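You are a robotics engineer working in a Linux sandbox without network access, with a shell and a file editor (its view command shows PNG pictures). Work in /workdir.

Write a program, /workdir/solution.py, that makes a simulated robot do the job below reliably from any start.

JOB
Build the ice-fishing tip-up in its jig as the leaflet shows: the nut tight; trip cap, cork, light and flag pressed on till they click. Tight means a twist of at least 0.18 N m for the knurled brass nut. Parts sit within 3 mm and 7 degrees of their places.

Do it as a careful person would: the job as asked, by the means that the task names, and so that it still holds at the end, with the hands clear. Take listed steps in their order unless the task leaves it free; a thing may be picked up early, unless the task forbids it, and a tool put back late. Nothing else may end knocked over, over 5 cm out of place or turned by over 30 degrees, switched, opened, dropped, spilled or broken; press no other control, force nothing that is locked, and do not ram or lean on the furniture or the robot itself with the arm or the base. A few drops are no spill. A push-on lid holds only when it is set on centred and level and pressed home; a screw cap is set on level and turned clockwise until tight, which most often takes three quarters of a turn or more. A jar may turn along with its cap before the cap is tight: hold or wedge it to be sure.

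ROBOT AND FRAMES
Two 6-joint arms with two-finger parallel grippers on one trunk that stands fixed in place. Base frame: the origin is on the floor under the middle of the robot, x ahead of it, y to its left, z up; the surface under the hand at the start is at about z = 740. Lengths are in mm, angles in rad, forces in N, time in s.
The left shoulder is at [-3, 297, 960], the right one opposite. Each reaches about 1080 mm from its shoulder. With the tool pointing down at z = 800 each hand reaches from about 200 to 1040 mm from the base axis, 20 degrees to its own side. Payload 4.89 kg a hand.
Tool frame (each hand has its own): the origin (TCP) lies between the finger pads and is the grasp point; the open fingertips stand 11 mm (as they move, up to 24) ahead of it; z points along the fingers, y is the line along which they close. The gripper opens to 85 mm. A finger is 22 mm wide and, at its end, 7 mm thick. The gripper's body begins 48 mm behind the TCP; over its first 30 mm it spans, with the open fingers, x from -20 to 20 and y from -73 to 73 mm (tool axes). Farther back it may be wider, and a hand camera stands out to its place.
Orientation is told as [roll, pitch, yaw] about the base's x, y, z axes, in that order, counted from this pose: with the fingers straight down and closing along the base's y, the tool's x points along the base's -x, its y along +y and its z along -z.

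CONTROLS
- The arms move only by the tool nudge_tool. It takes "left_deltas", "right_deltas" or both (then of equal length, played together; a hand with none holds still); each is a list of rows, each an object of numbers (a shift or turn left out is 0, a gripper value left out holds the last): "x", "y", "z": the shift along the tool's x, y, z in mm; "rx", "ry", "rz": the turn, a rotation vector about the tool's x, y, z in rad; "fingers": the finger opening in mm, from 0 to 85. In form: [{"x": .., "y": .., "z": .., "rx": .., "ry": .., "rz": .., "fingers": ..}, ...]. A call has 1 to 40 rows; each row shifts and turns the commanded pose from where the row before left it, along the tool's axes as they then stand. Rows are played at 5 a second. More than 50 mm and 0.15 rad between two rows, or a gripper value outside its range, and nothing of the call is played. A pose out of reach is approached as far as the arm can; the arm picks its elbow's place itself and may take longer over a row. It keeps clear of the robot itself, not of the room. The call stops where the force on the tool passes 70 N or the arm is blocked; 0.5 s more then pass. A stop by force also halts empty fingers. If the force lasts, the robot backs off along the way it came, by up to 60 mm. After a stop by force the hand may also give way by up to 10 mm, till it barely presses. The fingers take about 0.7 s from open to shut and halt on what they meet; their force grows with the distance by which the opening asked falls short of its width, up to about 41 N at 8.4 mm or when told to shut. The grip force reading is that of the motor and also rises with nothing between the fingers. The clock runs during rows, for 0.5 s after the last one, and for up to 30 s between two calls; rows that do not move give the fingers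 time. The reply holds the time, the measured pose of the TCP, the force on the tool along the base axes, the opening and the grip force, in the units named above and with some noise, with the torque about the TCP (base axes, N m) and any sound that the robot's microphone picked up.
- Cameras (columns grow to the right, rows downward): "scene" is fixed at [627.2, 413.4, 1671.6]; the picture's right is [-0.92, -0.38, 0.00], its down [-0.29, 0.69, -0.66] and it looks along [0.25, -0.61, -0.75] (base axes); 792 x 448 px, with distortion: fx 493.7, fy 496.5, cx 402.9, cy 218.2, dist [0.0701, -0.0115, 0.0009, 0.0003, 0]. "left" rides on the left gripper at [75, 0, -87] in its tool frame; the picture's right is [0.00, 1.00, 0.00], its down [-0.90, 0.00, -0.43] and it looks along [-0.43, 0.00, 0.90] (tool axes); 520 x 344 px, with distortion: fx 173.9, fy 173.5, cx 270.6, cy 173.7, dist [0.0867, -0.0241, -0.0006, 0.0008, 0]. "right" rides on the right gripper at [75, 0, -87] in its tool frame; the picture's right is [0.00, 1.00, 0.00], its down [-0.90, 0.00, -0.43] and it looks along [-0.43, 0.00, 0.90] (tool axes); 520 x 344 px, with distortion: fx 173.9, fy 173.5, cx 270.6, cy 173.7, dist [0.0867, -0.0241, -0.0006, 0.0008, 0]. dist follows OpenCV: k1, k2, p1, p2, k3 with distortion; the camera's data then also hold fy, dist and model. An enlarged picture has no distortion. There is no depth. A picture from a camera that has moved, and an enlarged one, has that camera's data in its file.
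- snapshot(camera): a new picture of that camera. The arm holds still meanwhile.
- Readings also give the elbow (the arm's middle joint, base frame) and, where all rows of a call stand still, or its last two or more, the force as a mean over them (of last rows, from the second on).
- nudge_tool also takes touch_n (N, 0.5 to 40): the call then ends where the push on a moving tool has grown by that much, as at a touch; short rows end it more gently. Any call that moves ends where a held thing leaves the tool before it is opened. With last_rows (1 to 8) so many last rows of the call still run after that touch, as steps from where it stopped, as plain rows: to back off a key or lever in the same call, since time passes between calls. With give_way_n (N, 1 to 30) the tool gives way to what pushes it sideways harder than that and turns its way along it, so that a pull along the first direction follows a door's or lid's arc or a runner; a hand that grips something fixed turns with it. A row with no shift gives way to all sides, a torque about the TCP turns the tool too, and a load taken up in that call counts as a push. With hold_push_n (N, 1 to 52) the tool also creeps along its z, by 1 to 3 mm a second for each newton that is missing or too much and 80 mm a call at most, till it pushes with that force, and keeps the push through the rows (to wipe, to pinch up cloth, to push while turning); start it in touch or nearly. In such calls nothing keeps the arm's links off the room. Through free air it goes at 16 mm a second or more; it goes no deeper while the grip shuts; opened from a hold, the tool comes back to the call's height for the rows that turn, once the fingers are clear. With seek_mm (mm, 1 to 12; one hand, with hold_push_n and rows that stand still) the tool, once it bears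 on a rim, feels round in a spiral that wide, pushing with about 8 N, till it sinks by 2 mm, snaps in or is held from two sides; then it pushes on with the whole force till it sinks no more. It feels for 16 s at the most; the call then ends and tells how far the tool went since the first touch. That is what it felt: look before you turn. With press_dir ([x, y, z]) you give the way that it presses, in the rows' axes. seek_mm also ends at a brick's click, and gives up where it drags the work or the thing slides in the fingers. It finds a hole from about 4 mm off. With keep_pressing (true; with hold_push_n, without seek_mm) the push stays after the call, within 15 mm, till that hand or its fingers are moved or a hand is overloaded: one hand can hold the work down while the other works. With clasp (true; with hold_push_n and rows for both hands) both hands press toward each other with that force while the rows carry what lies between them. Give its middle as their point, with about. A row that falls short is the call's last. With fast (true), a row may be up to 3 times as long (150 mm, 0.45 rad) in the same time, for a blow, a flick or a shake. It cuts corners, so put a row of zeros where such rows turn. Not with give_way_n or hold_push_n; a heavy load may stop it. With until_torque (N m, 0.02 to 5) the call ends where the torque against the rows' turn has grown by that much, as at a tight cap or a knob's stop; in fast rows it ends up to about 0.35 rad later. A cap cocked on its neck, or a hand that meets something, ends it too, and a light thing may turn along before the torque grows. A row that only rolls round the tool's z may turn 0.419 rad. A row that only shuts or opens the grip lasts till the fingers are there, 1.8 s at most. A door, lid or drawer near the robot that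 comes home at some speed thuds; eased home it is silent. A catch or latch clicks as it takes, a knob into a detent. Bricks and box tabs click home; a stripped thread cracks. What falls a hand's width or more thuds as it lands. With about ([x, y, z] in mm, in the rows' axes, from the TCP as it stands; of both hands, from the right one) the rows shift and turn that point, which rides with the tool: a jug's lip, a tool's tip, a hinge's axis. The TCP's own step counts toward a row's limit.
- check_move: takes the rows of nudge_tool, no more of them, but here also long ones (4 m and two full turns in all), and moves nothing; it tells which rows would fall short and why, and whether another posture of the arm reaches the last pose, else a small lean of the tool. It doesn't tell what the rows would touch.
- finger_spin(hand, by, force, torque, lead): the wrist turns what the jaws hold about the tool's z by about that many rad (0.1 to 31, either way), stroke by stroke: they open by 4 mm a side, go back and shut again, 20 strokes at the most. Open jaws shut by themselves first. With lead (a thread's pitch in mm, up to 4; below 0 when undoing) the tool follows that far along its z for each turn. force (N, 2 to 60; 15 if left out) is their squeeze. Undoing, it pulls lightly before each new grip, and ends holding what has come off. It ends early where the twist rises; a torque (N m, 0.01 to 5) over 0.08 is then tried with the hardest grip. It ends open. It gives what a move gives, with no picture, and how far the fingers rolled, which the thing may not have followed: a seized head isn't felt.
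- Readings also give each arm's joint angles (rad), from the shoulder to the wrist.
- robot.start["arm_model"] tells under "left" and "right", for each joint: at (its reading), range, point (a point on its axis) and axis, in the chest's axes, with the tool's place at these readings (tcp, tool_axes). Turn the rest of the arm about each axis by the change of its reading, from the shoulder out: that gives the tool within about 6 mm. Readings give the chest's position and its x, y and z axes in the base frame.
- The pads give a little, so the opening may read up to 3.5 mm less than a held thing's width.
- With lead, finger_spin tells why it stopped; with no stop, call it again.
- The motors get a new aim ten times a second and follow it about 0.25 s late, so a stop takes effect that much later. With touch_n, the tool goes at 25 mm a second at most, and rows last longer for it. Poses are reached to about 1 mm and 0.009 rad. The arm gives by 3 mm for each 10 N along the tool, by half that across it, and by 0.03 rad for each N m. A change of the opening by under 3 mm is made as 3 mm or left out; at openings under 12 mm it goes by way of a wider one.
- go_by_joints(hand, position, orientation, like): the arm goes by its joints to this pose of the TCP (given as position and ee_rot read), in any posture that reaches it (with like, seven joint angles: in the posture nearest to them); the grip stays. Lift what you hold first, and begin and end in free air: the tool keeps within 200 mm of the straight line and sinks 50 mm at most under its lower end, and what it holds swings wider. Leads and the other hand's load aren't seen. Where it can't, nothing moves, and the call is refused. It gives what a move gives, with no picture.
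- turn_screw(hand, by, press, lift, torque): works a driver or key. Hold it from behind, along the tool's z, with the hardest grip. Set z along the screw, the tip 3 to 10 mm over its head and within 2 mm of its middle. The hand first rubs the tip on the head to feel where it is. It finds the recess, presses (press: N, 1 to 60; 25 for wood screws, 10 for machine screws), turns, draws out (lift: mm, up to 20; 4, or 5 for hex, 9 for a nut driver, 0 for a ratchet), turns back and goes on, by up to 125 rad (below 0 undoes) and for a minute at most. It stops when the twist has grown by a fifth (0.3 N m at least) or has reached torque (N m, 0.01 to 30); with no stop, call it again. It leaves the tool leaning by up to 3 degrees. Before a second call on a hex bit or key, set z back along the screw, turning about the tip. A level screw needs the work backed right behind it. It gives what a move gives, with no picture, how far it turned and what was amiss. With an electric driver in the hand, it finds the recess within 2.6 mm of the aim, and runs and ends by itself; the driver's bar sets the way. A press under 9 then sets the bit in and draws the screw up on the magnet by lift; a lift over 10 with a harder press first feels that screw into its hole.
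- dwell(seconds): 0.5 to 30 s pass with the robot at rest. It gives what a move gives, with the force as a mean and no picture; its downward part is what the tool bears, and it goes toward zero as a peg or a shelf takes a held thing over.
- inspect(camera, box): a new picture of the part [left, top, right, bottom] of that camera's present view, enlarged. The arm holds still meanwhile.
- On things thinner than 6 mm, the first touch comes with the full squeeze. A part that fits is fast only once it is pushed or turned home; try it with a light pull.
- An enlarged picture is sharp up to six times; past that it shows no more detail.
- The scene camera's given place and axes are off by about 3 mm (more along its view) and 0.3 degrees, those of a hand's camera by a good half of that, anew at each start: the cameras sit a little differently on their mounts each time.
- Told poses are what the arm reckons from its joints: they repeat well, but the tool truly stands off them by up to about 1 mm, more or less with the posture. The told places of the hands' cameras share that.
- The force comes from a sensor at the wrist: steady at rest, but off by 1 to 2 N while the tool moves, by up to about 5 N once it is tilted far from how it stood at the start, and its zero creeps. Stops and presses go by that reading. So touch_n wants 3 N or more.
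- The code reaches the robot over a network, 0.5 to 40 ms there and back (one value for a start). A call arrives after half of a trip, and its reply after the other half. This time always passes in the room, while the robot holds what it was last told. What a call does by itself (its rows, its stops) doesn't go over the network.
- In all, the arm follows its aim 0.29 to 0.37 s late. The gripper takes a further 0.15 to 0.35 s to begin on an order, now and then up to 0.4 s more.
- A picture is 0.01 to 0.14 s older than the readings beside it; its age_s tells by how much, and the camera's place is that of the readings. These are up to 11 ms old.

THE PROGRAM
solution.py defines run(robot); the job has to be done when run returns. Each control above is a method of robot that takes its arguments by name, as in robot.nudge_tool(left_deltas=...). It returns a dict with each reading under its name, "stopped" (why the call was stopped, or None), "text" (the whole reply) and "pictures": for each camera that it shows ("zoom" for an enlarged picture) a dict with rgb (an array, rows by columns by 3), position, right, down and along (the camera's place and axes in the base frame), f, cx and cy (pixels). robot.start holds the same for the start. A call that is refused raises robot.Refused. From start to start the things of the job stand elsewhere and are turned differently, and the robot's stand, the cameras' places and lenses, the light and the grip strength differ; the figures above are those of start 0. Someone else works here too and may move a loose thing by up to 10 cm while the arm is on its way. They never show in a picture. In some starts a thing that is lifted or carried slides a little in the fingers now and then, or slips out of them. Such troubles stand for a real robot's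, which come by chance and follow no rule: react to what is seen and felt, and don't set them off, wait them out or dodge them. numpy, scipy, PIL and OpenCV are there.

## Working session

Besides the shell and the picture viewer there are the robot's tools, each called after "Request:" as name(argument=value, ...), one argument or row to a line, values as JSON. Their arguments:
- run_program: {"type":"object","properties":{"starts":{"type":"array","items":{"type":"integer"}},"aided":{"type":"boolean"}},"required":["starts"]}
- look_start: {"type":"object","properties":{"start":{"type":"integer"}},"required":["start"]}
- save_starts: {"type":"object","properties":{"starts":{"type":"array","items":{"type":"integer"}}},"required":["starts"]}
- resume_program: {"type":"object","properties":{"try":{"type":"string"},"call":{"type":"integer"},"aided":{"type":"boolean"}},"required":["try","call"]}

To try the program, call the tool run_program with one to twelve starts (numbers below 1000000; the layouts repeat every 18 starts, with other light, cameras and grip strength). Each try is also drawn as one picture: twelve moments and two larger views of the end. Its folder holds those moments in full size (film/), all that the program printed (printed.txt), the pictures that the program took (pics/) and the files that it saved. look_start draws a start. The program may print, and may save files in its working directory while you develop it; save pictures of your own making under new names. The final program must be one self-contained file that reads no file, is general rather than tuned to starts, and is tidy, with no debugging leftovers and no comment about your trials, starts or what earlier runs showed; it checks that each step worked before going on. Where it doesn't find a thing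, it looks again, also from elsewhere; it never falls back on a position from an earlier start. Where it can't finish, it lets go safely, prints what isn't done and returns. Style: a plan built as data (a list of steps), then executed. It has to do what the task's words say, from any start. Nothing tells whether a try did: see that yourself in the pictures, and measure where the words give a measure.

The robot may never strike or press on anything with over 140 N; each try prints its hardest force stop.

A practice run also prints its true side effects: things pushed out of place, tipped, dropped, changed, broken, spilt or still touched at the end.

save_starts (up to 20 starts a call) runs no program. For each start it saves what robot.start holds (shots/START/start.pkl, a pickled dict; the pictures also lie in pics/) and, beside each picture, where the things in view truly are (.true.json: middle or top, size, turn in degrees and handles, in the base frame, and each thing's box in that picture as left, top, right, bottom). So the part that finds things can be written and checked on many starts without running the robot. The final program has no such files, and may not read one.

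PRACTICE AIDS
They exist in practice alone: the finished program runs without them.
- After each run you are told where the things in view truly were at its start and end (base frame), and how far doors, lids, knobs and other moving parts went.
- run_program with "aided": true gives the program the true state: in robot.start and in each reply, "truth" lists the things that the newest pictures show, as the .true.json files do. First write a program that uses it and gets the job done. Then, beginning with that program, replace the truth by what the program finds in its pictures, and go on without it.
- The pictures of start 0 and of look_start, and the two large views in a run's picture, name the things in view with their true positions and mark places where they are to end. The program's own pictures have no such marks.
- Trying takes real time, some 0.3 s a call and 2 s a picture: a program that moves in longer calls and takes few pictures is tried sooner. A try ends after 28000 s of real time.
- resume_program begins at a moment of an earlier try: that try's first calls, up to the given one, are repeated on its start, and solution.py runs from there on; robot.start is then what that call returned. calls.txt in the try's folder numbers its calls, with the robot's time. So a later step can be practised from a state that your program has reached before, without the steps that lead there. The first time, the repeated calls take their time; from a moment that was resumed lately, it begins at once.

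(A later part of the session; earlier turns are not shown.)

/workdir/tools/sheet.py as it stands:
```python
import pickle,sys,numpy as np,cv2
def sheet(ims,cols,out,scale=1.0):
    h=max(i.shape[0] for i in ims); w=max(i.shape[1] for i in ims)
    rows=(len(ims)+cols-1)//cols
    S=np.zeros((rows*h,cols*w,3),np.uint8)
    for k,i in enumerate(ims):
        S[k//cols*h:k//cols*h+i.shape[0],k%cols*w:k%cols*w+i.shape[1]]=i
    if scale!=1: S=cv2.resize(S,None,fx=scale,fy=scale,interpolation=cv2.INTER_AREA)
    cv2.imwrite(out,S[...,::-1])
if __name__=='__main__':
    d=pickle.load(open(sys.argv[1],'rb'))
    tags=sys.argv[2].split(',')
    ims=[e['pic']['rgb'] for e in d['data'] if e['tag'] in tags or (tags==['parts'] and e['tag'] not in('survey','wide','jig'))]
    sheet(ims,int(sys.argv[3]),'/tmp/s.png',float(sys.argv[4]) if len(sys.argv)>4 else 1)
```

```bash
cd /workdir; cat src/90_build.py; cat exp/debug.py exp/drop.py
```

```text
# ---------------------------------------------------------------------------
# Building: bring each part to its seat, finish it and check it.
# ---------------------------------------------------------------------------

ATTEMPTS = 10
NUT_TORQUE, THREAD_PITCH = 0.3, 1.25
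PRESSES = (14.0, 22.0, 32.0)
SEATED = 3.5


def is_askew(error):
    return np.hypot(*error[:2, 3]) > 4 or np.linalg.norm(turn_of(error)) > math.radians(6)


def seat_fit(views, step, goal):
    """Score and pose of a part that sits on or over its seat, however high and however turned."""
    shape, turns = step.part.shape, step.part.period and step.part is not SHAFT
    give = np.array([1, 1, 3, 1, 1, 2 if turns else 0.01])

    def fit(height, yaw):
        pose = fit_edges(views, shape, shift(z=height) @ goal @ turn(Z, yaw), give, 3.5)
        level, overall = edge_support(views, shape, pose, [Z]), edge_support(views, shape, pose)
        return level / 2 + overall / (1 if step.part is FLAG else 2) + 0.12 * (height == 0) + 0.04 * (yaw == 0), height, level, pose

    heights = range(0, min(step.entry, 40), 5)
    fits = [fit(height, 0) for height in heights]
    if turns:
        _, height, level, _ = max(fits, key=lambda result: result[0])
        widest = step.part.period / 2 if step.finish == "press" else 24
        yaws = spaced(-widest, widest, math.degrees(6 / shape.half[0]))
        fits += [fit(*place) for place in itertools.product([height] if level > BORNE_OUT else heights, yaws)]
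    _, _, level, pose = max(fits, key=lambda result: result[0])
    return (level + 0.6 * colour_support(views, shape, pose)) * (level > SEEN), pose


class Builder(Handler):
    """Offered is the transfer that last took a part toward its seat, with its goal in the seat's frame."""
    offered = None
    fastened = False

    def persist(self, work, step):
        """Repeat some work on a step till it tells that it is done."""
        for attempt in range(ATTEMPTS):
            try:
                if work(step):
                    return
            except Trouble as trouble:
                print(f"Setback: {trouble}.")
                self.free_hand()
                if attempt == 3 or isinstance(trouble, Bump):
                    self.look_again([later.part for later in PLAN[PLAN.index(step) + 1:]])
        raise Trouble(f"the {step.part.name} can't be put in place")

    def clear(self, step):
        """Before building, move a part that lies on the jig, or would be roofed or shut in by the growing tip-up."""
        part, later = step.part, foreseen(self.bench, step)
        if (pose := self.bench.poses.get(part)) is None:
            self.locate(part)
            return False
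        site = [JIG] + PARTS[:PARTS.index(part)]
        apart = min(gap((part.shape, pose), (thing.shape, fallen(thing, later.poses[thing])), 120) for thing in site)
        if apart < 120 and (apart < 10 or not (building(later, step).search(pose, EASY) or staging(later, step, later))):
            self.stage(step, self.locate(part))
        return True

    def stage(self, step, views):
        """Move a part to where it is easy to take, if there is a way."""
        if transfer := staging(self.bench, step, foreseen(self.bench, step)):
            self.take(step.part, transfer, views, fitted=False)
            self.set_down(transfer.goal, transfer.leave)
        return bool(transfer)

    def make_way(self, step):
        """Move a later part that lies close to this one or to its seat, if that can help; or else drag this one away."""
        poses, shape = self.bench.poses, step.part.shape
        gaps = {later: min(gap((later.part.shape, poses[later.part]), (shape, pose), 70)
                           for pose in (poses[step.part], step.goal(self.bench)))
                for later in PLAN[PLAN.index(step) + 1:] if later.part in poses}
        near = sorted((later for later in gaps if gaps[later] < 70), key=gaps.get)
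        bare = self.bench.but({later.part: None for later in near})
        helps = near and (building(bare, step).search(poses[step.part]) or staging(bare, step, bare))
        return helps and any(self.stage(later, self.locate(later.part)) for later in near) or self.drag(step.part)

    def fetch(self, step):
        """Take the part with a hold that builds it in; where there is none, first move it or a neighbour."""
        part = step.part
        for moves in range(4):
            views = self.locate(part)
            self.bench = replace(self.bench, ghosts=())
            planner, pose = building(self.bench, step), self.bench.poses[part]
            transfer = planner.search(pose, EASY + 2 * moves)
            if not transfer and moves < 3 and self.stage(step, views):
                continue
            if transfer := transfer or planner.search(pose):
                self.take(part, transfer, views)
                return transfer
            if not self.make_way(step):
                break
        raise Trouble(f"there is no way to take the {part.name}")

    def build(self, step):
        """One round of work on a step: bring the part, or check it and mend what is amiss."""
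        finish, mend = {"lay": (self.lay, self.lay_anew), "screw": (self.screw, self.screw_anew),
                        "press": (self.press, self.press_on_top)}[step.finish]
        pose = self.offered and self.find_on_seat(step)
        seat, clicked = step.goal(self.bench), self.offered and step.finish == "press" and self.has_clicked()
        error = None if pose is None else inverse(seat) @ pose
        if clicked and pose is None:
            self.bench = replace(self.bench, ghosts=()).but({step.part: seat})
        elif pose is None or is_askew(error) and step.finish != "lay" and not self.fastened:
            self.find_hole(step)
            transfer = self.fetch(step)
            self.enter(step, transfer)
            finish(transfer)
            return False
        else:
            transfer, pose = replace(self.offered, goal=seat @ self.offered.goal), pose @ self.offered.goal
            seated = error[2, 3] < SEATED and (self.fastened or step.finish == "lay" and not is_askew(error))
            if not (seated or clicked):
                mend(step, transfer, pose)
                return False
            if is_askew(error):
                print(f"The {step.part.name} is fast, but seems to stand askew.")
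        self.offered = None
        return True

    def find_hole(self, step):
        """Tightening and pressing shift the flag stick, so its holes are looked at anew."""
        if step.base is ORANGE_STICK:
            views = self.close_looks(step.base, carry(step.goal(self.bench), [Z * 14]), border=40)
            pose = fit_edges(views, step.base.shape, self.bench.poses[step.base], np.array([1, 1, 0.3, 0.2, 0.2, 1.5]), 4)
            if edge_support(views, step.base.shape, pose) < SEEN:
                raise Trouble(f"the hole for the {step.part.name} isn't seen")
            self.note(step.base, pose)

    def enter(self, step, transfer):
        """Set the part on the shaft or into its hole: by sight, then also by touch and feel."""
        arm, goal = self.arm, transfer.goal
        inside = step.entry - min(9, step.entry / 2)
        self.offered = replace(transfer, goal=inverse(step.goal(self.bench)) @ goal)
        self.fastened, arm.heard = False, ""
        self.bring(goal, step.entry + ENTRY_GAP)
        wiggle = partial(self.wiggle, goal, 47 if step.part is SHAFT else 3)
        for remedy in (None, None, partial(self.feel, 4), wiggle, partial(self.feel, 7)):
            if self.follow_slide() > 4:
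                self.bring(goal, step.entry + ENTRY_GAP)
                self.follow_slide()
            arm.settle(shift(z=step.entry + 5) @ goal @ inverse(self.hold.held), point=self.hold.held[:3, 3])
            self.lower(goal, max(inside - 3, transfer.slide))
            rise = step.entry - 1 - self.height(goal)
            if remedy and self.height(goal) > inside:
                remedy()
                self.lower(goal, min(self.height(goal) - 1, max(inside - 3, transfer.slide)))
            if self.height(goal) <= inside:
                return
            arm.line(shift(z=step.entry + ENTRY_GAP - self.height(goal)) @ arm.aim, 8)
            self.follow_touch(rise)
        raise Trouble(f"the {step.part.name} doesn't go in")

    def push(self, poses, force, **options):
        """Go through poses while pushing straight down."""
        self.arm.play(poses, **self.downward(force), **options)
        self.check_grip()

    def feel(self, width):
        self.push([self.arm.aim] * 2, 8, seek_mm=width)

    def wiggle(self, goal, degrees):
        """Turn the part to and fro under a light push, till its sides meet their guides."""
        start, centre = self.arm.aim, goal[:3, 3]

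        def turned(angle):
            return about(centre, turn(Z, angle)) @ start

        def is_free(angle):
            return self.bench.room(turned(angle), self.arm.opening) > 0

        limits = [max(itertools.takewhile(is_free, np.linspace(0, way * degrees, 11)[1:]), key=abs, default=0) for way in (-1, 1)]
        angles = np.clip(degrees * np.sin(np.linspace(0, 2 * math.pi, 40)), *limits)
        self.push([turned(angle) for angle in angles], TOUCH, until_torque=0.4)

    def lay(self, transfer):
        """Lower the part till it rests, or as far as the fingers have room."""
        goal = transfer.goal
        for degrees in (0, 1.2, 3):
            if degrees and self.height(goal) > transfer.slide + 3:
                self.wiggle(goal, degrees)
            if self.height(goal) > transfer.slide + 3:
                self.lower(goal, transfer.slide or -3, TOUCH + 3, 3)
        self.let_go(goal, transfer.leave)

    def hover_over(self, transfer, pose):
        """Go to where the hand left the part, and give the transfer that takes it from there."""
        transfer = replace(transfer, come=transfer.leave, opening=transfer.grip.width + LETTING_GO)
        self.set_fingers(transfer.opening)
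        self.travel(transfer.tool_at(pose, HOVER))
        return transfer

    def lay_anew(self, step, transfer, pose):
        """Take hold of a part that has stuck on its way down, lift it a little, and set it straight."""
        transfer = self.hover_over(transfer, pose)
        self.note(step.part, pose)
        self.grasp(step.part, transfer)
        self.arm.line(shift(z=3) @ self.arm.aim)
        self.arm.line(shift(z=self.height(transfer.goal)) @ transfer.goal @ inverse(self.hold.held), touch_n=2 * TOUCH)
        self.lay(transfer)

    def screw(self, transfer):
        """Lower the nut onto the thread, let go of it and tighten it."""
        self.lower(transfer.goal, 0, 4)
        height = self.height(transfer.goal)
        self.arm.fingers(transfer.grip.width + 8)
        self.note(self.hold.part, transfer.goal)
        self.hold = None
        self.tighten(transfer, height)

    def screw_anew(self, step, transfer, pose):
        """Go on turning the nut; one that went tight too high up is first turned back."""
        height = (pose - transfer.goal)[2, 3]
        self.hover_over(transfer, shift(z=height) @ transfer.goal)
        self.arm.line(transfer.tool_at(shift(z=height) @ transfer.goal), 6, touch_n=TOUCH)
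        if self.fastened:
            self.arm.call("finger_spin", hand=HAND, by=-4, force=40, torque=2 * NUT_TORQUE, lead=-THREAD_PITCH)
        self.tighten(transfer, height)

    def tighten(self, transfer, height):
        """With the hand centred on the shaft, turn the nut till the twist has risen."""
        arm = self.arm
        for _ in range(5):
            arm.settle(transfer.tool_at(shift(z=max(height, 0.5)) @ transfer.goal))
            arm.call("finger_spin", hand=HAND, by=20, force=20, torque=NUT_TORQUE, lead=THREAD_PITCH)
            self.fastened = "rose to the torque" in arm.reading["text"]
            if self.fastened:
                break
            height -= 18 * THREAD_PITCH / (2 * math.pi)
        arm.line(shift(z=HOVER) @ arm.aim, 12, touch_n=2 * TOUCH)

    def has_clicked(self):
        return "snap" in self.arm.heard or "click" in self.arm.heard

    def press(self, transfer):
        """Press the part down ever harder till it clicks, unless it slides in the fingers."""
        goal = transfer.goal
        for force in PRESSES:
            if not self.has_clicked() and self.height(goal) > -4:
                self.lower(goal, self.height(goal) - 8 - force, force)
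        self.fastened = self.has_clicked()
        self.let_go(goal, transfer.leave)

    def press_on_top(self, step, transfer, pose):
        """Press on the part's top with the shut fingertips, harder than any of the catches needs."""
        arm, others = self.arm, self.bench.but({step.part: None})
        top = carry(pose, Z * step.part.shape.hull[:, 2].max())
        azimuth = heading(top - others.kinematics.base)
        tools = [facing(top, azimuth, tilt, roll, fingertip(0), 0) for tilt in (0, 10, 20, 30) for roll in (0, 90, -90)]
        self.set_fingers(0)
        if not any(others.room(tool, 0) > 3 and self.go(shift(z=15) @ tool) for tool in tools):
            raise Trouble(f"the top of the {step.part.name} is out of reach")
        above = arm.aim
        arm.line(shift(z=-20) @ above, 2, touch_n=TOUCH)
        self.fastened = bool(arm.line(shift(z=-39) @ arm.aim, 1, touch_n=40)) or self.has_clicked()
        arm.line(above, 12)

    def find_on_seat(self, step):
        """The part's pose on or over its seat, or None. The same pictures serve to place the shaft anew."""
        part, goal, shaft = step.part, step.goal(self.bench), self.bench.poses.get(SHAFT)
        points = carry(goal, part.shape.cloud)
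        views = self.close_looks(part, np.vstack([points, carry(goal, [Z * (step.entry + 2)])]))
        score, pose = seat_fit(views, step, goal)
        if score < step.proof + 0.15 * (pose[2, 3] > goal[2, 3] + SEATED):
            if part in self.bench.poses:
                self.note(part, fallen(part, self.bench.poses[part]))
            self.bench = replace(self.bench, ghosts=tuple((part.shape, shift(z=height) @ goal) for height in (0, 15)))
            return None
        high = pose[2, 3] - goal[2, 3]
        self.bench = replace(self.bench, ghosts=()).but({part: shift(z=-high * (high < SEATED)) @ pose})
        if step.base is SHAFT:
            give = np.array([0.3, 0.3, 0.1, 0.3, 0.3, 0.01])
            self.note(SHAFT, fit_edges(self.without(views, SHAFT), SHAFT.shape, shaft, give, 2))
        return pose

    def withdraw(self):
        """Leave the hand empty, open and well clear of the work."""
        self.free_hand()
        if not any(self.go(pose) for pose in self.retreats()):
            self.arm.line(shift(z=HOVER) @ self.arm.aim, 12, touch_n=TOUCH)
        self.set_fingers(OPEN)


def park(robot):
    """Take the idle arm out of the way."""
    arm = Arm(robot, OTHER_HAND)
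    arm.line(shift(*arm.pose[:2, 3], 1150) @ FINGERS_DOWN)
    arm.line(shift(330, 520, 1150) @ FINGERS_DOWN)


def run(robot):
    builder, todo = Builder(robot), list(PLAN)
    try:
        park(robot)
        builder.survey()
        for step in PLAN[1:]:
            builder.persist(builder.clear, step)
        for step in PLAN:
            builder.persist(builder.build, step)
            todo.remove(step)
    except (Trouble, robot.Refused) as trouble:
        print(f"Giving up: {trouble}.")
    try:
        builder.withdraw()
    except (Trouble, robot.Refused) as trouble:
        print(f"The hand isn't clear: {trouble}.")
    print(f"Not done: {', '.join(step.part.name for step in todo)}." if todo else "The tip-up is built.")
import pickle, time, re, traceback, os
np.set_printoptions(precision=2,suppress=True,linewidth=200)
LOG=open('log.txt','w'); T0=time.time(); TRUTH={}; NCALL=[0]; NPIC=[0]
NAMES={t.name:t for t in [JIG,HOLDER,RACK]+PARTS}
def log(*a): print(*a,file=LOG,flush=True)
_print=print
class Spy:
    def __init__(s,robot): s._r=robot; s.start=robot.start; s.Refused=robot.Refused
    def __getattr__(s,n):
        f=getattr(s._r,n)
        def g(**k):
            r=f(**k); NCALL[0]+=1
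            for t in r.get('truth') or []: TRUTH[t['name']]=t
            if n!='inspect':
                rows=k.get('right_deltas') or []
                opt={a:(np.round(b,2).tolist() if isinstance(b,list) else b) for a,b in k.items() if not a.endswith('deltas') and a!='hand'}
                extra=[l for l in r['text'].split('\n') if l and not l.startswith(('left_','right_','clock','chest','right joints','left joints'))]
                fi=rows[0].get('fingers') if rows else None
                ex=' '.join(extra).replace("the force on the tool changed by as much as was asked; the commanded pose now lies on the row's line, as far along as the tool got",'TOUCH').replace(' (right hand)','')
                log(f"  {NCALL[0]} {'' if n=='nudge_tool' else n} n{len(rows)}{'' if fi is None else ' f%.0f'%fi} {opt or ''} t={r['clock']:.0f} p={r['right_position']} F={r['right_force']} w={r['right_width']}", ex[:400])
            return r
        return g
def draw(v,S,P,im,col=(255,255,0),r=3):
    p,_=S.edges(carry(inverse(P),v.eye)); p=carry(P,p); p=p[v.sees(p)]
    for u in v.project(p): cv2.circle(im,tuple(int(round(a*4)) for a in u),r,col,-1,cv2.LINE_AA,2)
SHAPES={id(t.shape):t for t in NAMES.values()}
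LAST={}
def record(who,t,views,pose,out,axes=np.eye(3),note=''):
    shape=t.shape
    d=(carry(out,shape.middle)-carry(pose,shape.middle))@axes; a=np.degrees(turn_of(out@inverse(pose)))@axes
    tr=TRUTH.get(t.name); NPIC[0]+=1
    log(f"FIT {NPIC[0]} {who} {t.name.split()[-1]} moved {np.round(d,1)} {np.round(a,1)} edge {edge_support(views,shape,out):.2f}/{edge_support(views,shape,out,list(axes.T)):.2f} at {np.round(out[:3,3],1)}", '' if not tr or 'centre' not in tr else f"err {np.round(carry(out,shape.middle)-tr['centre'],1)}"+(f" yaw {heading(out[:3,0]):.1f}/{tr.get('yaw')}" if who in('seat','hole') and t.period else ''),note)
    if not views: return
    ims=[]
    for v in views[-3:]:
        im=v.rgb.copy(); draw(v,shape,out,im); ims.append(cv2.resize(im,(640,424),interpolation=cv2.INTER_AREA))
    cv2.imwrite(f'fit{NPIC[0]:03d}.jpg',np.hstack(ims)[:,:,::-1])
    pickle.dump(dict(name=t.name,who=who,pose=pose,out=out,axes=axes,views=[dict(jpg=cv2.imencode('.jpg',v.rgb,[1,97])[1],f=v.focal,c=v.centre,tool=v.tool,camera=v.camera,w=[w for w in range(90) if fingers_shape(w) is v.fingers[0]][0],covers=[(SHAPES[id(s)].name if id(s) in SHAPES else 'stand',p) for s,p in v.covers]) for v in views]),open(f'fit{NPIC[0]:03d}.pkl','wb'))
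def around(cls,name,before=None,after=None):
    f=getattr(cls,name)
    def g(self,*a,**k):
        memo=before(self,*a) if before else None
        try: r=f(self,*a,**k)
        except Trouble as e:
            if after and name=='follow_slide': after(self,memo,'FAILED',*a)
            raise
        if after: after(self,memo,r,*a)
        return r
    setattr(cls,name,g)
def say(name,show=lambda *a:''): return lambda b,*a: log(f'> {name}',show(b,*a),f'[{time.time()-T0:.0f}s]')
def tdesc(b,part,tr,*a):
    t=tr.tool_at(b.bench.poses[part]); u=tr.goal@inverse(tr.held)
    return f"{part.name} cost {tr.cost:.1f} w{tr.grip.width:.0f}{' skew' if tr.grip.skew is not None else ''} tilt {angle_between(t[:3,2],-Z):.0f}/{angle_between(u[:3,2],-Z):.0f} slide {tr.slide} goal {np.round(tr.goal[:3,3],1)}"
around(Handler,'take',say('take',tdesc)); around(Scout,'locate',say('locate',lambda b,t:t.name))
for n in ('enter','set_down','feel','wiggle','lay_anew','screw_anew','press_on_top','search','look_again','withdraw','drag','make_way'): around(Builder,n,say(n))
around(Scout,'close_looks',None,lambda b,m,r,*a:LAST.update(views=r))
around(Handler,'hand_view',None,lambda b,m,r,*a:LAST.update(views=r))
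around(Scout,'refined',None,lambda b,m,r,views,t,pose,w:w<3 and record('hover',t,views[-1:],pose,r))
around(Scout,'examine',None,lambda b,m,r,t,g:record('confirm',t,r[2],g[0],r[1],note=f'n{len(g)} score {r[0]:.2f} up {np.round(r[1][2,:3],1)}'))
def held_after(who):
    def f(b,m,r):
        T=LAST['views'][0].tool; h=b.hold
        record(who,h.part,LAST['views'],T@m,T@h.held@(h.misread if who=='slide' else np.eye(4)),T[:3,:3],f"misread {np.round(T[:3,:3].T@carry(T@h.held@h.misread-T@h.held,h.part.shape.middle),1)} {r}" if who=='learn' else r if isinstance(r,str) else f'shift {r:.1f}')
    return f
around(Handler,'learn_hold',lambda b:b.hold.held,held_after('learn'))
around(Handler,'follow_slide',lambda b:b.hold.held@b.hold.misread,held_after('slide'))
def seat_after(b,m,r,st):
    vs=b.without(LAST['views'],st.part); record('seat',st.part,vs,m,m if r is None else r,note='NOT FOUND' if r is None else f'askew {is_askew(inverse(m)@r)} fastened {b.fastened}')
around(Builder,'find_on_seat',lambda b,st:st.goal(b.bench),seat_after)
around(Builder,'find_hole',lambda b,st:b.bench.poses[st.base],lambda b,m,r,st:st.base is ORANGE_STICK and record('hole',st.base,LAST['views'],m,b.bench.poses[st.base]))
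def low_before(b,goal,*a):
    p=b.arm.pose@b.hold.held; return f"from {np.round(p[:3,3]-goal[:3,3],1)} lean {np.round(np.degrees(turn_of(p@inverse(goal))),1)}"
around(Handler,'lower',low_before,lambda b,m,r,goal,*a:log('   lower',np.round(a,1),m,'height %.1f'%b.height(goal)))
def spot_after(b,m,r,thing,views,*a):
    P=b.bench.poses.get(thing); tr=TRUTH.get(thing.name)
    log('spot',thing.name,r,'' if P is None else f"q {quality(views,thing.shape,P):.2f} at {np.round(P[:3,3])} up {np.round(P[2,:3],1)} {'' if not tr else np.round(carry(P,thing.shape.middle)-tr['centre'],1)}",f'[{time.time()-T0:.0f}s]')
around(Scout,'spot',None,spot_after)
def save(b,work,st):
    pickle.dump(dict(call=NCALL[0],poses={t.name:p for t,p in b.bench.poses.items()},stands=b.bench.stands,mat=b.bench.mat,kin=b.bench.kinematics.__dict__,mount=b.arm.mount,aim=b.arm.aim,lens=b.arm.lens),open(f'state_{work.__name__}{PLAN.index(st)}.pkl','wb'))
    if work.__name__=='build': log('STEP',PLAN.index(st),st.part.name,'call',NCALL[0])
around(Builder,'persist',save)
def print(*a,file=None,**k):
    if file is None: log('PRINT',*a)
    _print(*a,file=file,**k)
_run=run
def run(robot):
    robot=Spy(robot)
    for t in robot.start.get('truth',[]): TRUTH[t['name']]=t
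    _run(robot)
import random as _random
_R={}
def _rng(b):
    if 'r' not in _R:
        _R['r']=r=_random.Random(int(abs(b.arm.robot.start['right_position'][0]*1000+b.arm.lens['f']*1000))+SALT)
        _R['todo']=set(r.sample(PARTS,NDROP))|set(ALWAYS); log('INJECT will drop',[p.name for p in _R['todo']])
    return _R['r']
_bring=Handler.bring
def bring(self,goal,height):
    r=_rng(self); p=self.hold.part; arm=self.arm
    if p in _R['todo']:
        _R['todo'].discard(p); u=r.choice([0,0,r.uniform(0.1,0.6),r.uniform(0.6,1)])
        poses=self.bench.route(arm.aim,arm.read("joint angles")[JOINTS],shift(z=height)@goal@inverse(self.hold.held),arm.opening,self.load) or []
        arm.play(poses[:round(u*len(poses))])
        log('INJECT drop',p.name,'at share %.2f'%u,np.round(arm.pose[:3,3]))
        arm.fingers(arm.opening+8); arm.fingers(0); raise Trouble('injected drop')
    return _bring(self,goal,height)
Handler.bring=bring
SALT,NDROP,ALWAYS=3,2,[FLAG,CAP]
```

```bash
cd /workdir; ls runs | grep 043; grep -n -i "cap" runs/043_start500/log.txt | cut -c1-260 | head -60; cat tools/lib.py
```

```text
043_start500
043_start501
043_start502
043_start503
043_start504
043_start505
043_start506
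043_start507
043_start508
043_start509
043_start510
043_start511
32:spot black trip cap True q 1.17 at [ 673. -615.  741.] up [-0.  0.  1.] [-0.6 -1.2  0.4] [241s]
49:INJECT will drop ['red signal flag', 'green strike light', 'red drag washer', 'black trip cap']
488:STEP 8 black trip cap call 447
489:> locate black trip cap [1542s]
492:FIT 67 confirm cap moved [-0.6  0.5 -1. ] [-0.1 -0.   0.3] edge 0.82/0.65 at [ 672.7 -614.7  739.5] err [-1.3 -0.7 -0.6] n1 score 0.82 up [-0. -0.  1.]
493:> take black trip cap cost 1.1 w16 tilt 0/0 slide 0.0 goal [ 889.8 -335.8  894. ] [1550s]
496:FIT 68 hover cap moved [-0.  -0.1  0. ] [-0.2 -0.  -0. ] edge 0.96/0.67 at [ 672.7 -614.8  739.5] err [-1.3 -0.8 -0.6] 
499:FIT 69 learn cap moved [0.2 0.2 0.1] [ 0.  -0.1  0. ] edge 0.77/0.74 at [ 672.5 -614.3  739.4] err [-1.5 -0.3 -0.7] misread [-0.4 -0.   0.8] None
503:INJECT drop black trip cap at share 0.40 [ 780. -543.  907.]
513:FIT 70 seat cap moved [0. 0. 0.] [ 0. -0. -0.] edge 0.20/0.18 at [ 889.8 -335.8  894. ] err [114.8 165.3 153.9] yaw 0.1/-172.0 NOT FOUND
514:> locate black trip cap [1573s]
517:FIT 71 confirm cap moved [-0.  0. -0.] [-0.  0.  0.] edge 0.00/0.00 at [ 780.3 -543.4  740. ] err [  5.3 -42.3  -0.1] n1 score 0.00 up [ 0. -0.  1.]
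524:FIT 72 confirm cap moved [-3.6 -0.2 -1. ] [-0.   0.   0.1] edge 0.95/0.85 at [ 774.  -501.5  757.4] err [-1.1 -0.5 -0.4] n6 score 0.95 up [-0. -0. -1.]
525:> take black trip cap cost 9.4 w16 tilt 53/38 slide 4.0 goal [ 767.  -534.4  748. ] [1587s]
528:FIT 73 hover cap moved [ 0.1 -0.1 -0.2] [-0.  0. -0.] edge 0.85/0.78 at [ 774.  -501.6  757.2] err [-1.  -0.6 -0.6] 
540:> locate black trip cap [1605s]
544:FIT 74 confirm cap moved [ 1.4  0.5 -0.2] [-0.   0.   0.5] edge 0.74/0.56 at [ 768.5 -533.8  747.8] err [-0.1 -0.6 -0.2] n1 score 0.74 up [0. 1. 0.]
545:> take black trip cap cost 7.1 w68 tilt 45/45 slide 2.0 goal [ 758.5 -532.1  740. ] [1611s]
547:FIT 75 hover cap moved [ 0.  -0.  -0.3] [-0.   0.1 -0.1] edge 0.61/0.47 at [ 768.5 -533.9  747.5] err [-0.1 -0.7 -0.5] 
553:PRINT Setback: the black trip cap wasn't grasped.
556:FIT 76 seat cap moved [0. 0. 0.] [ 0. -0. -0.] edge 0.17/0.10 at [ 889.8 -335.8  894. ] err [119.8 187.3 154.9] yaw 0.1/54.0 NOT FOUND
557:> locate black trip cap [1624s]
560:FIT 77 confirm cap moved [ 1.1 -3.8 -0.5] [ 0.  -0.  -3.9] edge 0.29/0.27 at [ 769.4 -538.3  747.5] err [ -9.  -12.5  -0.5] n1 score 0.00 up [0. 1. 0.]
567:FIT 78 confirm cap moved [ 0.   0.4 -0.5] [-0.   0.  -1.5] edge 0.70/0.66 at [ 776.7 -528.6  748.1] err [-0.8 -0.9  0.1] n6 score 0.70 up [ 0.  1. -0.]
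568:> take black trip cap cost 5.3 w68 tilt 53/38 slide 0.0 goal [ 758.5 -532.1  740. ] [1644s]
570:FIT 79 hover cap moved [ 0.1 -0.2 -0.5] [-0.   0.1 -0.6] edge 0.77/0.53 at [ 776.7 -529.   747.6] err [-0.7 -1.2 -0.4] 
577:PRINT Setback: the black trip cap wasn't grasped.
580:FIT 80 seat cap moved [0. 0. 0.] [ 0. -0. -0.] edge 0.07/0.06 at [ 889.8 -335.8  894. ] err [120.8 187.3 154.9] yaw 0.1/-33.0 NOT FOUND
581:> locate black trip cap [1661s]
584:FIT 81 confirm cap moved [-1.8  0.3  0.3] [0.  0.  0.8] edge 0.30/0.22 at [ 775.  -528.6  748.3] err [-1.5 -0.9  0.3] n1 score 0.30 up [0. 1. 0.]
591:FIT 82 confirm cap moved [ 0.3  0.2 -0.9] [-0.1  0.   0.8] edge 0.75/0.67 at [ 763.4 -531.1  747.7] err [-0.6 -0.8 -0.3] n6 score 0.75 up [-0.  1. -0.]
592:> take black trip cap cost 7.9 w68 tilt 30/60 slide 2.0 goal [ 758.5 -532.1  740. ] [1685s]
594:FIT 83 hover cap moved [-0.  0. -0.] [-0.1  0.   0.1] edge 0.60/0.50 at [ 763.4 -531.1  747.7] err [-0.6 -0.8 -0.4] 
599:PRINT Setback: the black trip cap wasn't grasped.
613:FIT 84 seat cap moved [0. 0. 0.] [ 0. -0. -0.] edge 0.25/0.16 at [ 889.8 -335.8  894. ] err [131.8 186.3 154.9] yaw 0.1/-17.0 NOT FOUND
614:> locate black trip cap [1720s]
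617:FIT 85 confirm cap moved [-11.2   1.   -0.5] [-3.8 -8.3 17.6] edge 0.94/0.81 at [ 754.6 -531.3  747.5] err [-0.8 -0.8 -0.5] n1 score 0.81 up [-0.2  1.   0. ]
618:> take black trip cap cost 8.4 w68 tilt 30/60 slide 2.0 goal [ 758.5 -532.1  740. ] [1730s]
620:FIT 86 hover cap moved [0.  0.  0.1] [-0.   0.1 -0. ] edge 0.95/0.90 at [ 754.6 -531.3  747.6] err [-0.8 -0.8 -0.4] 
625:PRINT Setback: the black trip cap wasn't grasped.
628:FIT 87 seat cap moved [0. 0. 0.] [ 0. -0. -0.] edge 0.17/0.14 at [ 889.8 -335.8  894. ] err [141.8 184.3 154.9] yaw 0.1/-9.0 NOT FOUND
629:> locate black trip cap [1747s]
632:FIT 88 confirm cap moved [-10.5   1.3  -0.2] [-0.   0.   7.6] edge 0.87/0.77 at [ 745.3 -530.2  747.8] err [-1.3 -1.4 -0.2] n1 score 0.87 up [-0.2  1.  -0. ]
633:> take black trip cap cost 7.6 w68 tilt 38/53 slide 0.0 goal [ 743.5 -532.1  740. ] [1757s]
635:FIT 89 hover cap moved [0.  0.  0.3] [ 0.  -0.1 -0.1] edge 0.85/0.75 at [ 745.3 -530.2  748.1] err [-1.3 -1.4  0.1] 
642:PRINT Setback: the black trip cap wasn't grasped.
645:FIT 90 seat cap moved [0. 0. 0.] [ 0. -0. -0.] edge 0.22/0.13 at [ 889.8 -335.8  894. ] err [153.8 189.3 154.9] yaw 0.1/3.0 NOT FOUND
646:> locate black trip cap [1780s]
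649:FIT 91 confirm cap moved [ 2.6 -4.   0.4] [ 0.  -0.   1.1] edge 0.28/0.21 at [ 748.1 -534.2  748.4] err [13.3 -0.4  0.4] n1 score 0.26 up [-0.2  1.   0. ]
656:FIT 92 confirm cap moved [ 0.3 -0.5  0. ] [-0.  -0.  -2.4] edge 0.73/0.60 at [ 735.7 -535.   747.5] err [-0.8 -1.1 -0.5] n4 score 0.73 up [-0.  1. -0.]
657:> take black trip cap cost 5.2 w68 tilt 45/45 slide 0.0 goal [ 728.5 -532.1  740. ] [1804s]
659:FIT 93 hover cap moved [-0.1  0.1  0. ] [-0.  -0.  -0.4] edge 0.92/0.51 at [ 735.5 -534.8  747.5] err [-0.8 -1.  -0.5] 
666:PRINT Setback: the black trip cap wasn't grasped.
669:FIT 94 seat cap moved [0. 0. 0.] [ 0. -0. -0.] edge 0.08/0.06 at [ 889.8 -335.8  894. ] err [164.8 197.3 154.9] yaw 0.1/17.0 NOT FOUND
670:> locate black trip cap [1822s]
673:FIT 95 confirm cap moved [4.1 0.1 0.3] [-0.   0.   2.5] edge 0.24/0.19 at [ 740.  -534.8  748.3] err [14.3  7.1  0.3] n1 score 0.00 up [-0.  1. -0.]
680:FIT 96 confirm cap moved [-0.   0.2  0. ] [-0.  -0.  -2.4] edge 0.85/0.73 at [ 726.1 -542.2  747.6] err [-1.2 -0.7 -0.5] n4 score 0.85 up [-0.  1. -0.]
681:> take black trip cap cost 5.0 w68 tilt 53/38 slide 0.0 goal [ 728.5 -547.2  740. ] [1843s]
683:FIT 97 hover cap moved [ 0.1 -0.  -0. ] [-0.  -0.1  0.4] edge 0.89/0.55 at [ 726.3 -542.3  747.5] err [-1.1 -0.7 -0.5] 
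690:PRINT Setback: the black trip cap wasn't grasped.
import sys,pickle,glob,time,os
os.chdir('/workdir'); sys.path.insert(0,'tools')
for _f in sorted(glob.glob('src/*.py')): exec(compile(open(_f).read(),_f,'exec'))
np.set_printoptions(precision=2,suppress=True,linewidth=160)
from sheet import sheet
def load(k):
    return pickle.load(open(glob.glob(f'runs/00[89]_start{36+k}/data.pkl')[0],'rb'))
def mkview(e,mount=None): return View(e['pic'],e['tool'],CAMERA_MOUNT if mount is None else mount,fingers_shape(round(e['w'])))
def draw(v,S,P,im=None,col=(255,255,0),r=3):
    im=v.rgb.copy() if im is None else im
    p,_=S.edges(carry(inverse(P),v.eye)); p=carry(P,p); p=p[v.local(p)[:,2]>10]
    for u in v.project(p):
        if v.inside(u): cv2.circle(im,tuple(int(round(a*4)) for a in u),r,col,-1,cv2.LINE_AA,2)
    return im
ALL={t.name:t for t in [JIG,HOLDER,RACK,SHAFT,SPOOL,RED_WASHER,TUBE,PALE_STICK,ORANGE_STICK,STEEL_WASHER,NUT,CAP,CORK,LIGHT,FLAG]}
ALL['tip-up leaflet']=ALL['carburetor leaflet']=STAND
REF=pickle.load(open('exp/ref.pkl','rb'))
def loadfit(run,n):
    F=pickle.load(open(f'runs/{run}/fit{n:03d}.pkl','rb')); vs=[]
    for e in F['views']:
        v=View(dict(rgb=cv2.imdecode(e['jpg'],1),f=e['f'],cx=e['c'][0]+.5,cy=e['c'][1]+.5),e['tool'],inverse(e['tool'])@e['camera'],fingers_shape(e['w']))
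        v.covers=[((STAND if n=='stand' else ALL[n]).shape,p) for n,p in e['covers']]; vs.append(v)
    F['views']=vs; F['thing']=ALL[F['name']]; return F
def state(run,tag):
    S=pickle.load(open(f'runs/{run}/state_{tag}.pkl','rb')); K=Kinematics.__new__(Kinematics); K.__dict__.update(S['kin'])
    return Bench(K,{ALL[n]:p for n,p in S['poses'].items()},S['stands'],S['mat'])
COL=dict(black=(0,0,0),brass=(200,160,0),green=(0,220,0),orange=(255,120,30),pale=(230,210,150),paper=(235,235,235),red=(230,0,0),steel=(150,160,180),umber=(90,60,30),white=(255,255,255),wood=(160,80,30))
def topmap(B,sc=.62,title=''):
    im=np.full((int(1150*sc),int(900*sc),3),90,np.uint8)
    px=lambda p:np.int32(np.column_stack([(p[:,0]-380)*sc,(330-p[:,1])*sc]))
    cv2.fillConvexPoly(im,px(B.mat),(110,150,125))
    for S,P in sorted(B.covers,key=lambda c:-c[0].radius):
        for s in S.solids:
            o=px(outline_of(carry(P@s.pose,s.hull()))); cv2.fillConvexPoly(im,o,COL.get(s.colour,(60,100,60))); cv2.polylines(im,[o],True,(60,60,60))
    for r in (800,920,1000): cv2.circle(im,tuple(px(B.kinematics.base[None])[0].tolist()),int(r*sc),(0,0,255))
    cv2.putText(im,title,(8,30),0,1,(255,255,0),2); return im
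```

```bash
cd /workdir; sed -n 503,580p runs/043_start500/log.txt | cut -c1-260; echo ======; grep -n "take black\|Setback\|INJECT" runs/043_start509/log.txt | cut -c1-200; echo; grep -n "take black\|Setback\|INJECT\|drag" runs/043_start506/log.txt | cut -c1-200
```

```text
INJECT drop black trip cap at share 0.40 [ 780. -543.  907.]
  460  n1 f24  t=1237 p=[780.3, -543.5, 906.5] F=[-0.5, -0.6, -0.3] w=24.1 heard: thud
  461  n1 f0  t=1238 p=[780.3, -543.5, 906.5] F=[-0.8, -0.1, -0.3] w=0.0 
PRINT Setback: injected drop.
  462 dwell n0 {'seconds': 1.5} t=1240 p=[780.4, -543.5, 906.5] F=[-0.5, -0.4, -0.1] w=0.0 
  463  n1 f26  t=1242 p=[780.3, -543.5, 906.5] F=[-0.8, -0.6, -0.2] w=26.0 
  464  n5 {'touch_n': 10.0} t=1245 p=[779.8, -543.5, 966.4] F=[-0.3, -0.7, 0.8] w=26.0 
  465  n1 f85  t=1246 p=[779.8, -543.5, 966.5] F=[-0.5, -0.6, 0.8] w=85.1 
  466  n11  t=1249 p=[880.7, -337.4, 1003.2] F=[0.6, 0.4, 0.2] w=85.1 
  468  n11  t=1252 p=[896.7, -360.1, 1000.1] F=[-0.5, -0.3, 0.3] w=85.1 
FIT 70 seat cap moved [0. 0. 0.] [ 0. -0. -0.] edge 0.20/0.18 at [ 889.8 -335.8  894. ] err [114.8 165.3 153.9] yaw 0.1/-172.0 NOT FOUND
> locate black trip cap [1573s]
  470  n11  t=1258 p=[780.3, -568.5, 846.5] F=[-0.8, -0.2, -0.1] w=85.1 
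  472  n11  t=1260 p=[770.9, -542.1, 849.2] F=[0.5, 0.2, -0.3] w=85.1 
FIT 71 confirm cap moved [-0.  0. -0.] [-0.  0.  0.] edge 0.00/0.00 at [ 780.3 -543.4  740. ] err [  5.3 -42.3  -0.1] n1 score 0.00 up [ 0. -0.  1.]
  474  n2  t=1262 p=[750.5, -539.0, 892.6] F=[0.7, 0.3, 0.0] w=85.1 
  476  n11  t=1265 p=[758.7, -491.3, 885.6] F=[-0.1, 1.0, 0.4] w=85.1 
  478  n8  t=1267 p=[831.2, -577.2, 882.7] F=[-0.3, -1.1, -0.4] w=85.1 
> search  [1582s]
  480  n3  t=1270 p=[811.9, -530.7, 840.0] F=[-0.6, -1.5, 0.0] w=85.1 
  482  n6  t=1272 p=[745.4, -522.4, 842.3] F=[1.0, 0.6, 0.3] w=85.1 
FIT 72 confirm cap moved [-3.6 -0.2 -1. ] [-0.   0.   0.1] edge 0.95/0.85 at [ 774.  -501.5  757.4] err [-1.1 -0.5 -0.4] n6 score 0.95 up [-0. -0. -1.]
> take black trip cap cost 9.4 w16 tilt 53/38 slide 4.0 goal [ 767.  -534.4  748. ] [1587s]
  484  n1 f32  t=1274 p=[745.7, -522.4, 842.3] F=[0.9, 0.2, 0.5] w=32.5 
  485  n32  t=1281 p=[776.6, -518.0, 825.4] F=[1.6, -2.9, 1.3] w=32.5 
FIT 73 hover cap moved [ 0.1 -0.1 -0.2] [-0.  0. -0.] edge 0.85/0.78 at [ 774.  -501.6  757.2] err [-1.  -0.6 -0.6] 
  487  n11 {'touch_n': 7.0} t=1285 p=[776.4, -517.2, 764.7] F=[2.1, -2.9, 1.1] w=32.5 
  488  n1 f0  t=1286 p=[776.4, -517.2, 764.8] F=[2.1, -3.1, 1.3] w=16.0 
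  489  n7  t=1288 p=[776.6, -517.9, 825.0] F=[2.1, -3.2, 1.0] w=16.0 
> set_down  [1595s]
  490  n21  t=1293 p=[774.8, -537.0, 794.8] F=[-0.6, -1.2, 0.1] w=16.0 
  491  n6 {'touch_n': 5.0} t=1295 p=[774.5, -537.2, 773.9] F=[0.0, -1.1, 0.3] w=16.0 
   lower [10] from [ 0.4 -0.6 31. ] lean [ 0.   0.1 -0. ] height 10.1
  492  n17 {'touch_n': 3.5} t=1298 p=[774.2, -536.8, 765.4] F=[-0.4, -1.6, 0.9] w=16.0 stopped in row 12: TOUCH
   lower [-6.   3.5] from [ 0.1 -0.8 10.1] lean [ 0.1  0.1 -0.1] height 1.6
  493  n1 f26  t=1299 p=[774.2, -536.8, 765.4] F=[-0.2, -1.7, 0.1] w=25.5 
  494  n5 {'touch_n': 10.0} t=1302 p=[774.6, -536.9, 825.5] F=[-0.4, -1.9, -0.4] w=25.5 
> locate black trip cap [1605s]
  495  n1 f85  t=1304 p=[774.6, -536.9, 825.4] F=[-0.6, -2.0, -0.4] w=84.8 
  496  n3  t=1305 p=[811.8, -539.6, 830.9] F=[-1.2, -1.6, -0.3] w=84.8 
  498  n6  t=1307 p=[745.5, -529.3, 848.8] F=[0.5, -0.3, -0.2] w=84.8 
FIT 74 confirm cap moved [ 1.4  0.5 -0.2] [-0.   0.   0.5] edge 0.74/0.56 at [ 768.5 -533.8  747.8] err [-0.1 -0.6 -0.2] n1 score 0.74 up [0. 1. 0.]
> take black trip cap cost 7.1 w68 tilt 45/45 slide 2.0 goal [ 758.5 -532.1  740. ] [1611s]
  500  n4  t=1311 p=[749.0, -529.0, 820.1] F=[2.0, 0.2, 0.9] w=84.8 
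FIT 75 hover cap moved [ 0.  -0.  -0.3] [-0.   0.1 -0.1] edge 0.61/0.47 at [ 768.5 -533.9  747.5] err [-0.1 -0.7 -0.5] 
  502  n11 {'touch_n': 7.0} t=1314 p=[749.1, -529.2, 761.3] F=[2.2, 0.8, 1.4] w=84.8 
  503  n1  t=1315 p=[749.0, -529.2, 760.2] F=[1.8, 1.1, 1.1] w=84.8 
  504  n1 f0  t=1317 p=[749.0, -528.6, 763.3] F=[2.0, 0.2, 1.2] w=39.5 stopped in row 1: the held thing left the tool; the commanded pose is now the measured one
  505  n1 f84  t=1319 p=[749.0, -528.6, 763.3] F=[2.5, 0.0, 0.7] w=84.3 
  506  n5  t=1321 p=[748.7, -528.3, 820.2] F=[2.3, 0.8, 0.3] w=84.3 
PRINT Setback: the black trip cap wasn't grasped.
  507  n14  t=1324 p=[879.0, -336.5, 1003.3] F=[0.2, -0.1, -0.4] w=84.3 
  509  n11  t=1327 p=[896.5, -359.3, 1000.9] F=[-0.3, -0.3, -0.4] w=84.3 
FIT 76 seat cap moved [0. 0. 0.] [ 0. -0. -0.] edge 0.17/0.10 at [ 889.8 -335.8  894. ] err [119.8 187.3 154.9] yaw 0.1/54.0 NOT FOUND
> locate black trip cap [1624s]
  511  n14  t=1333 p=[757.9, -555.9, 846.5] F=[-0.7, -0.9, 0.7] w=84.3 
  513  n11  t=1336 p=[747.9, -529.0, 848.3] F=[0.5, 0.0, -0.1] w=84.3 
FIT 77 confirm cap moved [ 1.1 -3.8 -0.5] [ 0.  -0.  -3.9] edge 0.29/0.27 at [ 769.4 -538.3  747.5] err [ -9.  -12.5  -0.5] n1 score 0.00 up [0. 1. 0.]
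  515  n2  t=1338 p=[730.0, -527.4, 893.4] F=[0.6, -0.6, -0.5] w=84.3 
  517  n11  t=1340 p=[737.7, -480.1, 885.2] F=[0.3, -0.1, 0.1] w=84.3 
  519  n8  t=1343 p=[811.1, -565.4, 883.4] F=[-0.7, -0.7, -0.6] w=84.3 
> search  [1633s]
  521  n2  t=1345 p=[797.3, -552.0, 838.1] F=[-0.2, -1.3, -0.3] w=84.3 
  523  n6  t=1347 p=[731.3, -542.2, 841.8] F=[0.5, 0.3, 0.2] w=84.3 
FIT 78 confirm cap moved [ 0.   0.4 -0.5] [-0.   0.  -1.5] edge 0.70/0.66 at [ 776.7 -528.6  748.1] err [-0.8 -0.9  0.1] n6 score 0.70 up [ 0.  1. -0.]
> take black trip cap cost 5.3 w68 tilt 53/38 slide 0.0 goal [ 758.5 -532.1  740. ] [1644s]
  525  n37  t=1358 p=[759.4, -518.0, 819.9] F=[2.9, 0.5, 0.6] w=84.3 
FIT 79 hover cap moved [ 0.1 -0.2 -0.5] [-0.   0.1 -0.6] edge 0.77/0.53 at [ 776.7 -529.   747.6] err [-0.7 -1.2 -0.4] 
  527  n11 {'touch_n': 7.0} t=1362 p=[759.7, -518.9, 758.9] F=[2.7, 0.7, 0.8] w=84.3 
  528  n1  t=1362 p=[759.0, -517.9, 758.7] F=[2.5, 0.6, 0.7] w=84.3 
  529  n1  t=1363 p=[759.1, -517.9, 758.8] F=[2.4, 0.5, 0.2] w=84.3 
  530  n1 f0  t=1366 p=[759.6, -517.9, 761.8] F=[1.6, 0.7, 6.1] w=38.9 
  531  n1 f84  t=1368 p=[759.7, -517.5, 761.8] F=[2.7, 0.9, 0.4] w=84.0 
  532  n5  t=1370 p=[759.5, -517.5, 817.3] F=[2.0, 0.7, 0.1] w=84.0 
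PRINT Setback: the black trip cap wasn't grasped.
  533  n15  t=1374 p=[868.2, -271.0, 976.4] F=[0.0, -0.1, -0.9] w=84.0 
  535  n8  t=1376 p=[874.7, -360.3, 999.1] F=[1.6, -1.9, 0.6] w=84.0 
FIT 80 seat cap moved [0. 0. 0.] [ 0. -0. -0.] edge 0.07/0.06 at [ 889.8 -335.8  894. ] err [120.8 187.3 154.9] yaw 0.1/-33.0 NOT FOUND
======
52:INJECT will drop ['knurled brass nut', 'hook cork', 'red signal flag', 'black trip cap']
129:> take black guide tube cost 0.8 w18 tilt 30/30 slide 0.0 goal [ 890.1 -235.6  815.4] [576s]
251:INJECT drop knurled brass nut at share 0.83 [ 796. -505.  838.]
254:PRINT Setback: injected drop.
345:> take black trip cap cost 1.1 w16 tilt 8/7 slide 0.0 goal [ 890.2 -235.3  894.9] [1121s]
356:INJECT drop black trip cap at share 0.00 [ 706. -598.  826.]
359:PRINT Setback: injected drop.
378:> take black trip cap cost 6.7 w68 tilt 45/45 slide 2.0 goal [ 706.4 -595.   740. ] [1156s]
385:PRINT Setback: the black trip cap wasn't grasped.
400:> take black trip cap cost 7.0 w68 tilt 45/45 slide 2.0 goal [ 706.4 -595.   740. ] [1191s]
408:PRINT Setback: the black trip cap wasn't grasped.
424:> take black trip cap cost 8.4 w68 tilt 30/60 slide 2.0 goal [ 706.4 -580.   740. ] [1225s]
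431:PRINT Setback: the black trip cap wasn't grasped.
457:> take black trip cap cost 9.9 w68 tilt 38/56 slide 2.0 goal [ 721.5 -565.   740. ] [1277s]
466:PRINT Setback: the black trip cap wasn't grasped.
481:> take black trip cap cost 5.0 w68 tilt 53/38 slide 0.0 goal [ 721.5 -565.   740. ] [1315s]
490:PRINT Setback: the black trip cap wasn't grasped.
505:> take black trip cap cost 6.8 w68 tilt 45/45 slide 2.0 goal [ 721.5 -565.   740. ] [1349s]
515:PRINT Setback: the black trip cap wasn't grasped.
530:> take black trip cap cost 1.0 w18 tilt 0/0 slide 0.0 goal [ 730.1 -567.3  748. ] [1386s]
551:> take black trip cap cost 7.4 w68 tilt 45/45 slide 2.0 goal [ 721.5 -565.   740. ] [1411s]
559:PRINT Setback: the black trip cap wasn't grasped.
575:> take black trip cap cost 6.9 w68 tilt 45/45 slide 2.0 goal [ 721.5 -565.   740. ] [1461s]
583:PRINT Setback: the black trip cap wasn't grasped.
598:> take black trip cap cost 7.1 w68 tilt 38/53 slide 2.0 goal [ 721.5 -565.   740. ] [1503s]
605:PRINT Setback: the black trip cap wasn't grasped.

29:spot red drag washer True q 1.33 at [871.  11. 754.] up [ 0. -0.  1.] [ 1.   0.6 -0.2] [193s]
48:INJECT will drop ['black trip cap', 'hook cork', 'red signal flag', 'red drag washer']
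49:INJECT drop hook cork at share 0.00 [ 953. -272.  828.]
52:PRINT Setback: injected drop.
141:STEP 2 red drag washer call 134
142:> locate red drag washer [1161s]
146:> take red drag washer cost 2.6 w28 tilt 30/30 slide 7.0 goal [ 890.5 -234.7  811.5] [1170s]
156:INJECT drop red drag washer at share 0.00 [868.   3. 835.]
159:PRINT Setback: injected drop.
167:> locate red drag washer [1189s]
203:> locate red drag washer [1254s]
209:> take red drag washer cost 6.2 w28 tilt 30/30 slide 4.0 goal [ 890.5 -234.7  811.5] [1261s]
242:> take black guide tube cost 0.8 w18 tilt 30/30 slide 0.0 goal [ 890.5 -234.7  815.5] [1301s]
277:PRINT Setback: the pale cross stick wasn't grasped.
413:> take black trip cap cost 1.5 w16 tilt 0/0 slide 0.0 goal [ 890.2 -235.3  895. ] [1739s]
427:INJECT drop black trip cap at share 0.11 [ 940. -401.  910.]
430:PRINT Setback: injected drop.
455:> drag  [1814s]
475:> drag  [1861s]
499:> drag  [1918s]
518:> drag  [1958s]
519:PRINT Setback: there is no way to take the black trip cap.
528:> drag  [1979s]
529:PRINT Setback: there is no way to take the black trip cap.
538:> drag  [2000s]
539:PRINT Setback: there is no way to take the black trip cap.
559:> drag  [2040s]
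560:PRINT Setback: there is no way to take the black trip cap.
569:> drag  [2065s]
570:PRINT Setback: there is no way to take the black trip cap.
579:> drag  [2088s]
580:PRINT Setback: there is no way to take the black trip cap.
589:> drag  [2110s]
590:PRINT Setback: there is no way to take the black trip cap.
599:> drag  [2133s]
600:PRINT Setback: there is no way to take the black trip cap.
609:> drag  [2154s]
610:PRINT Setback: there is no way to take the black trip cap.
```

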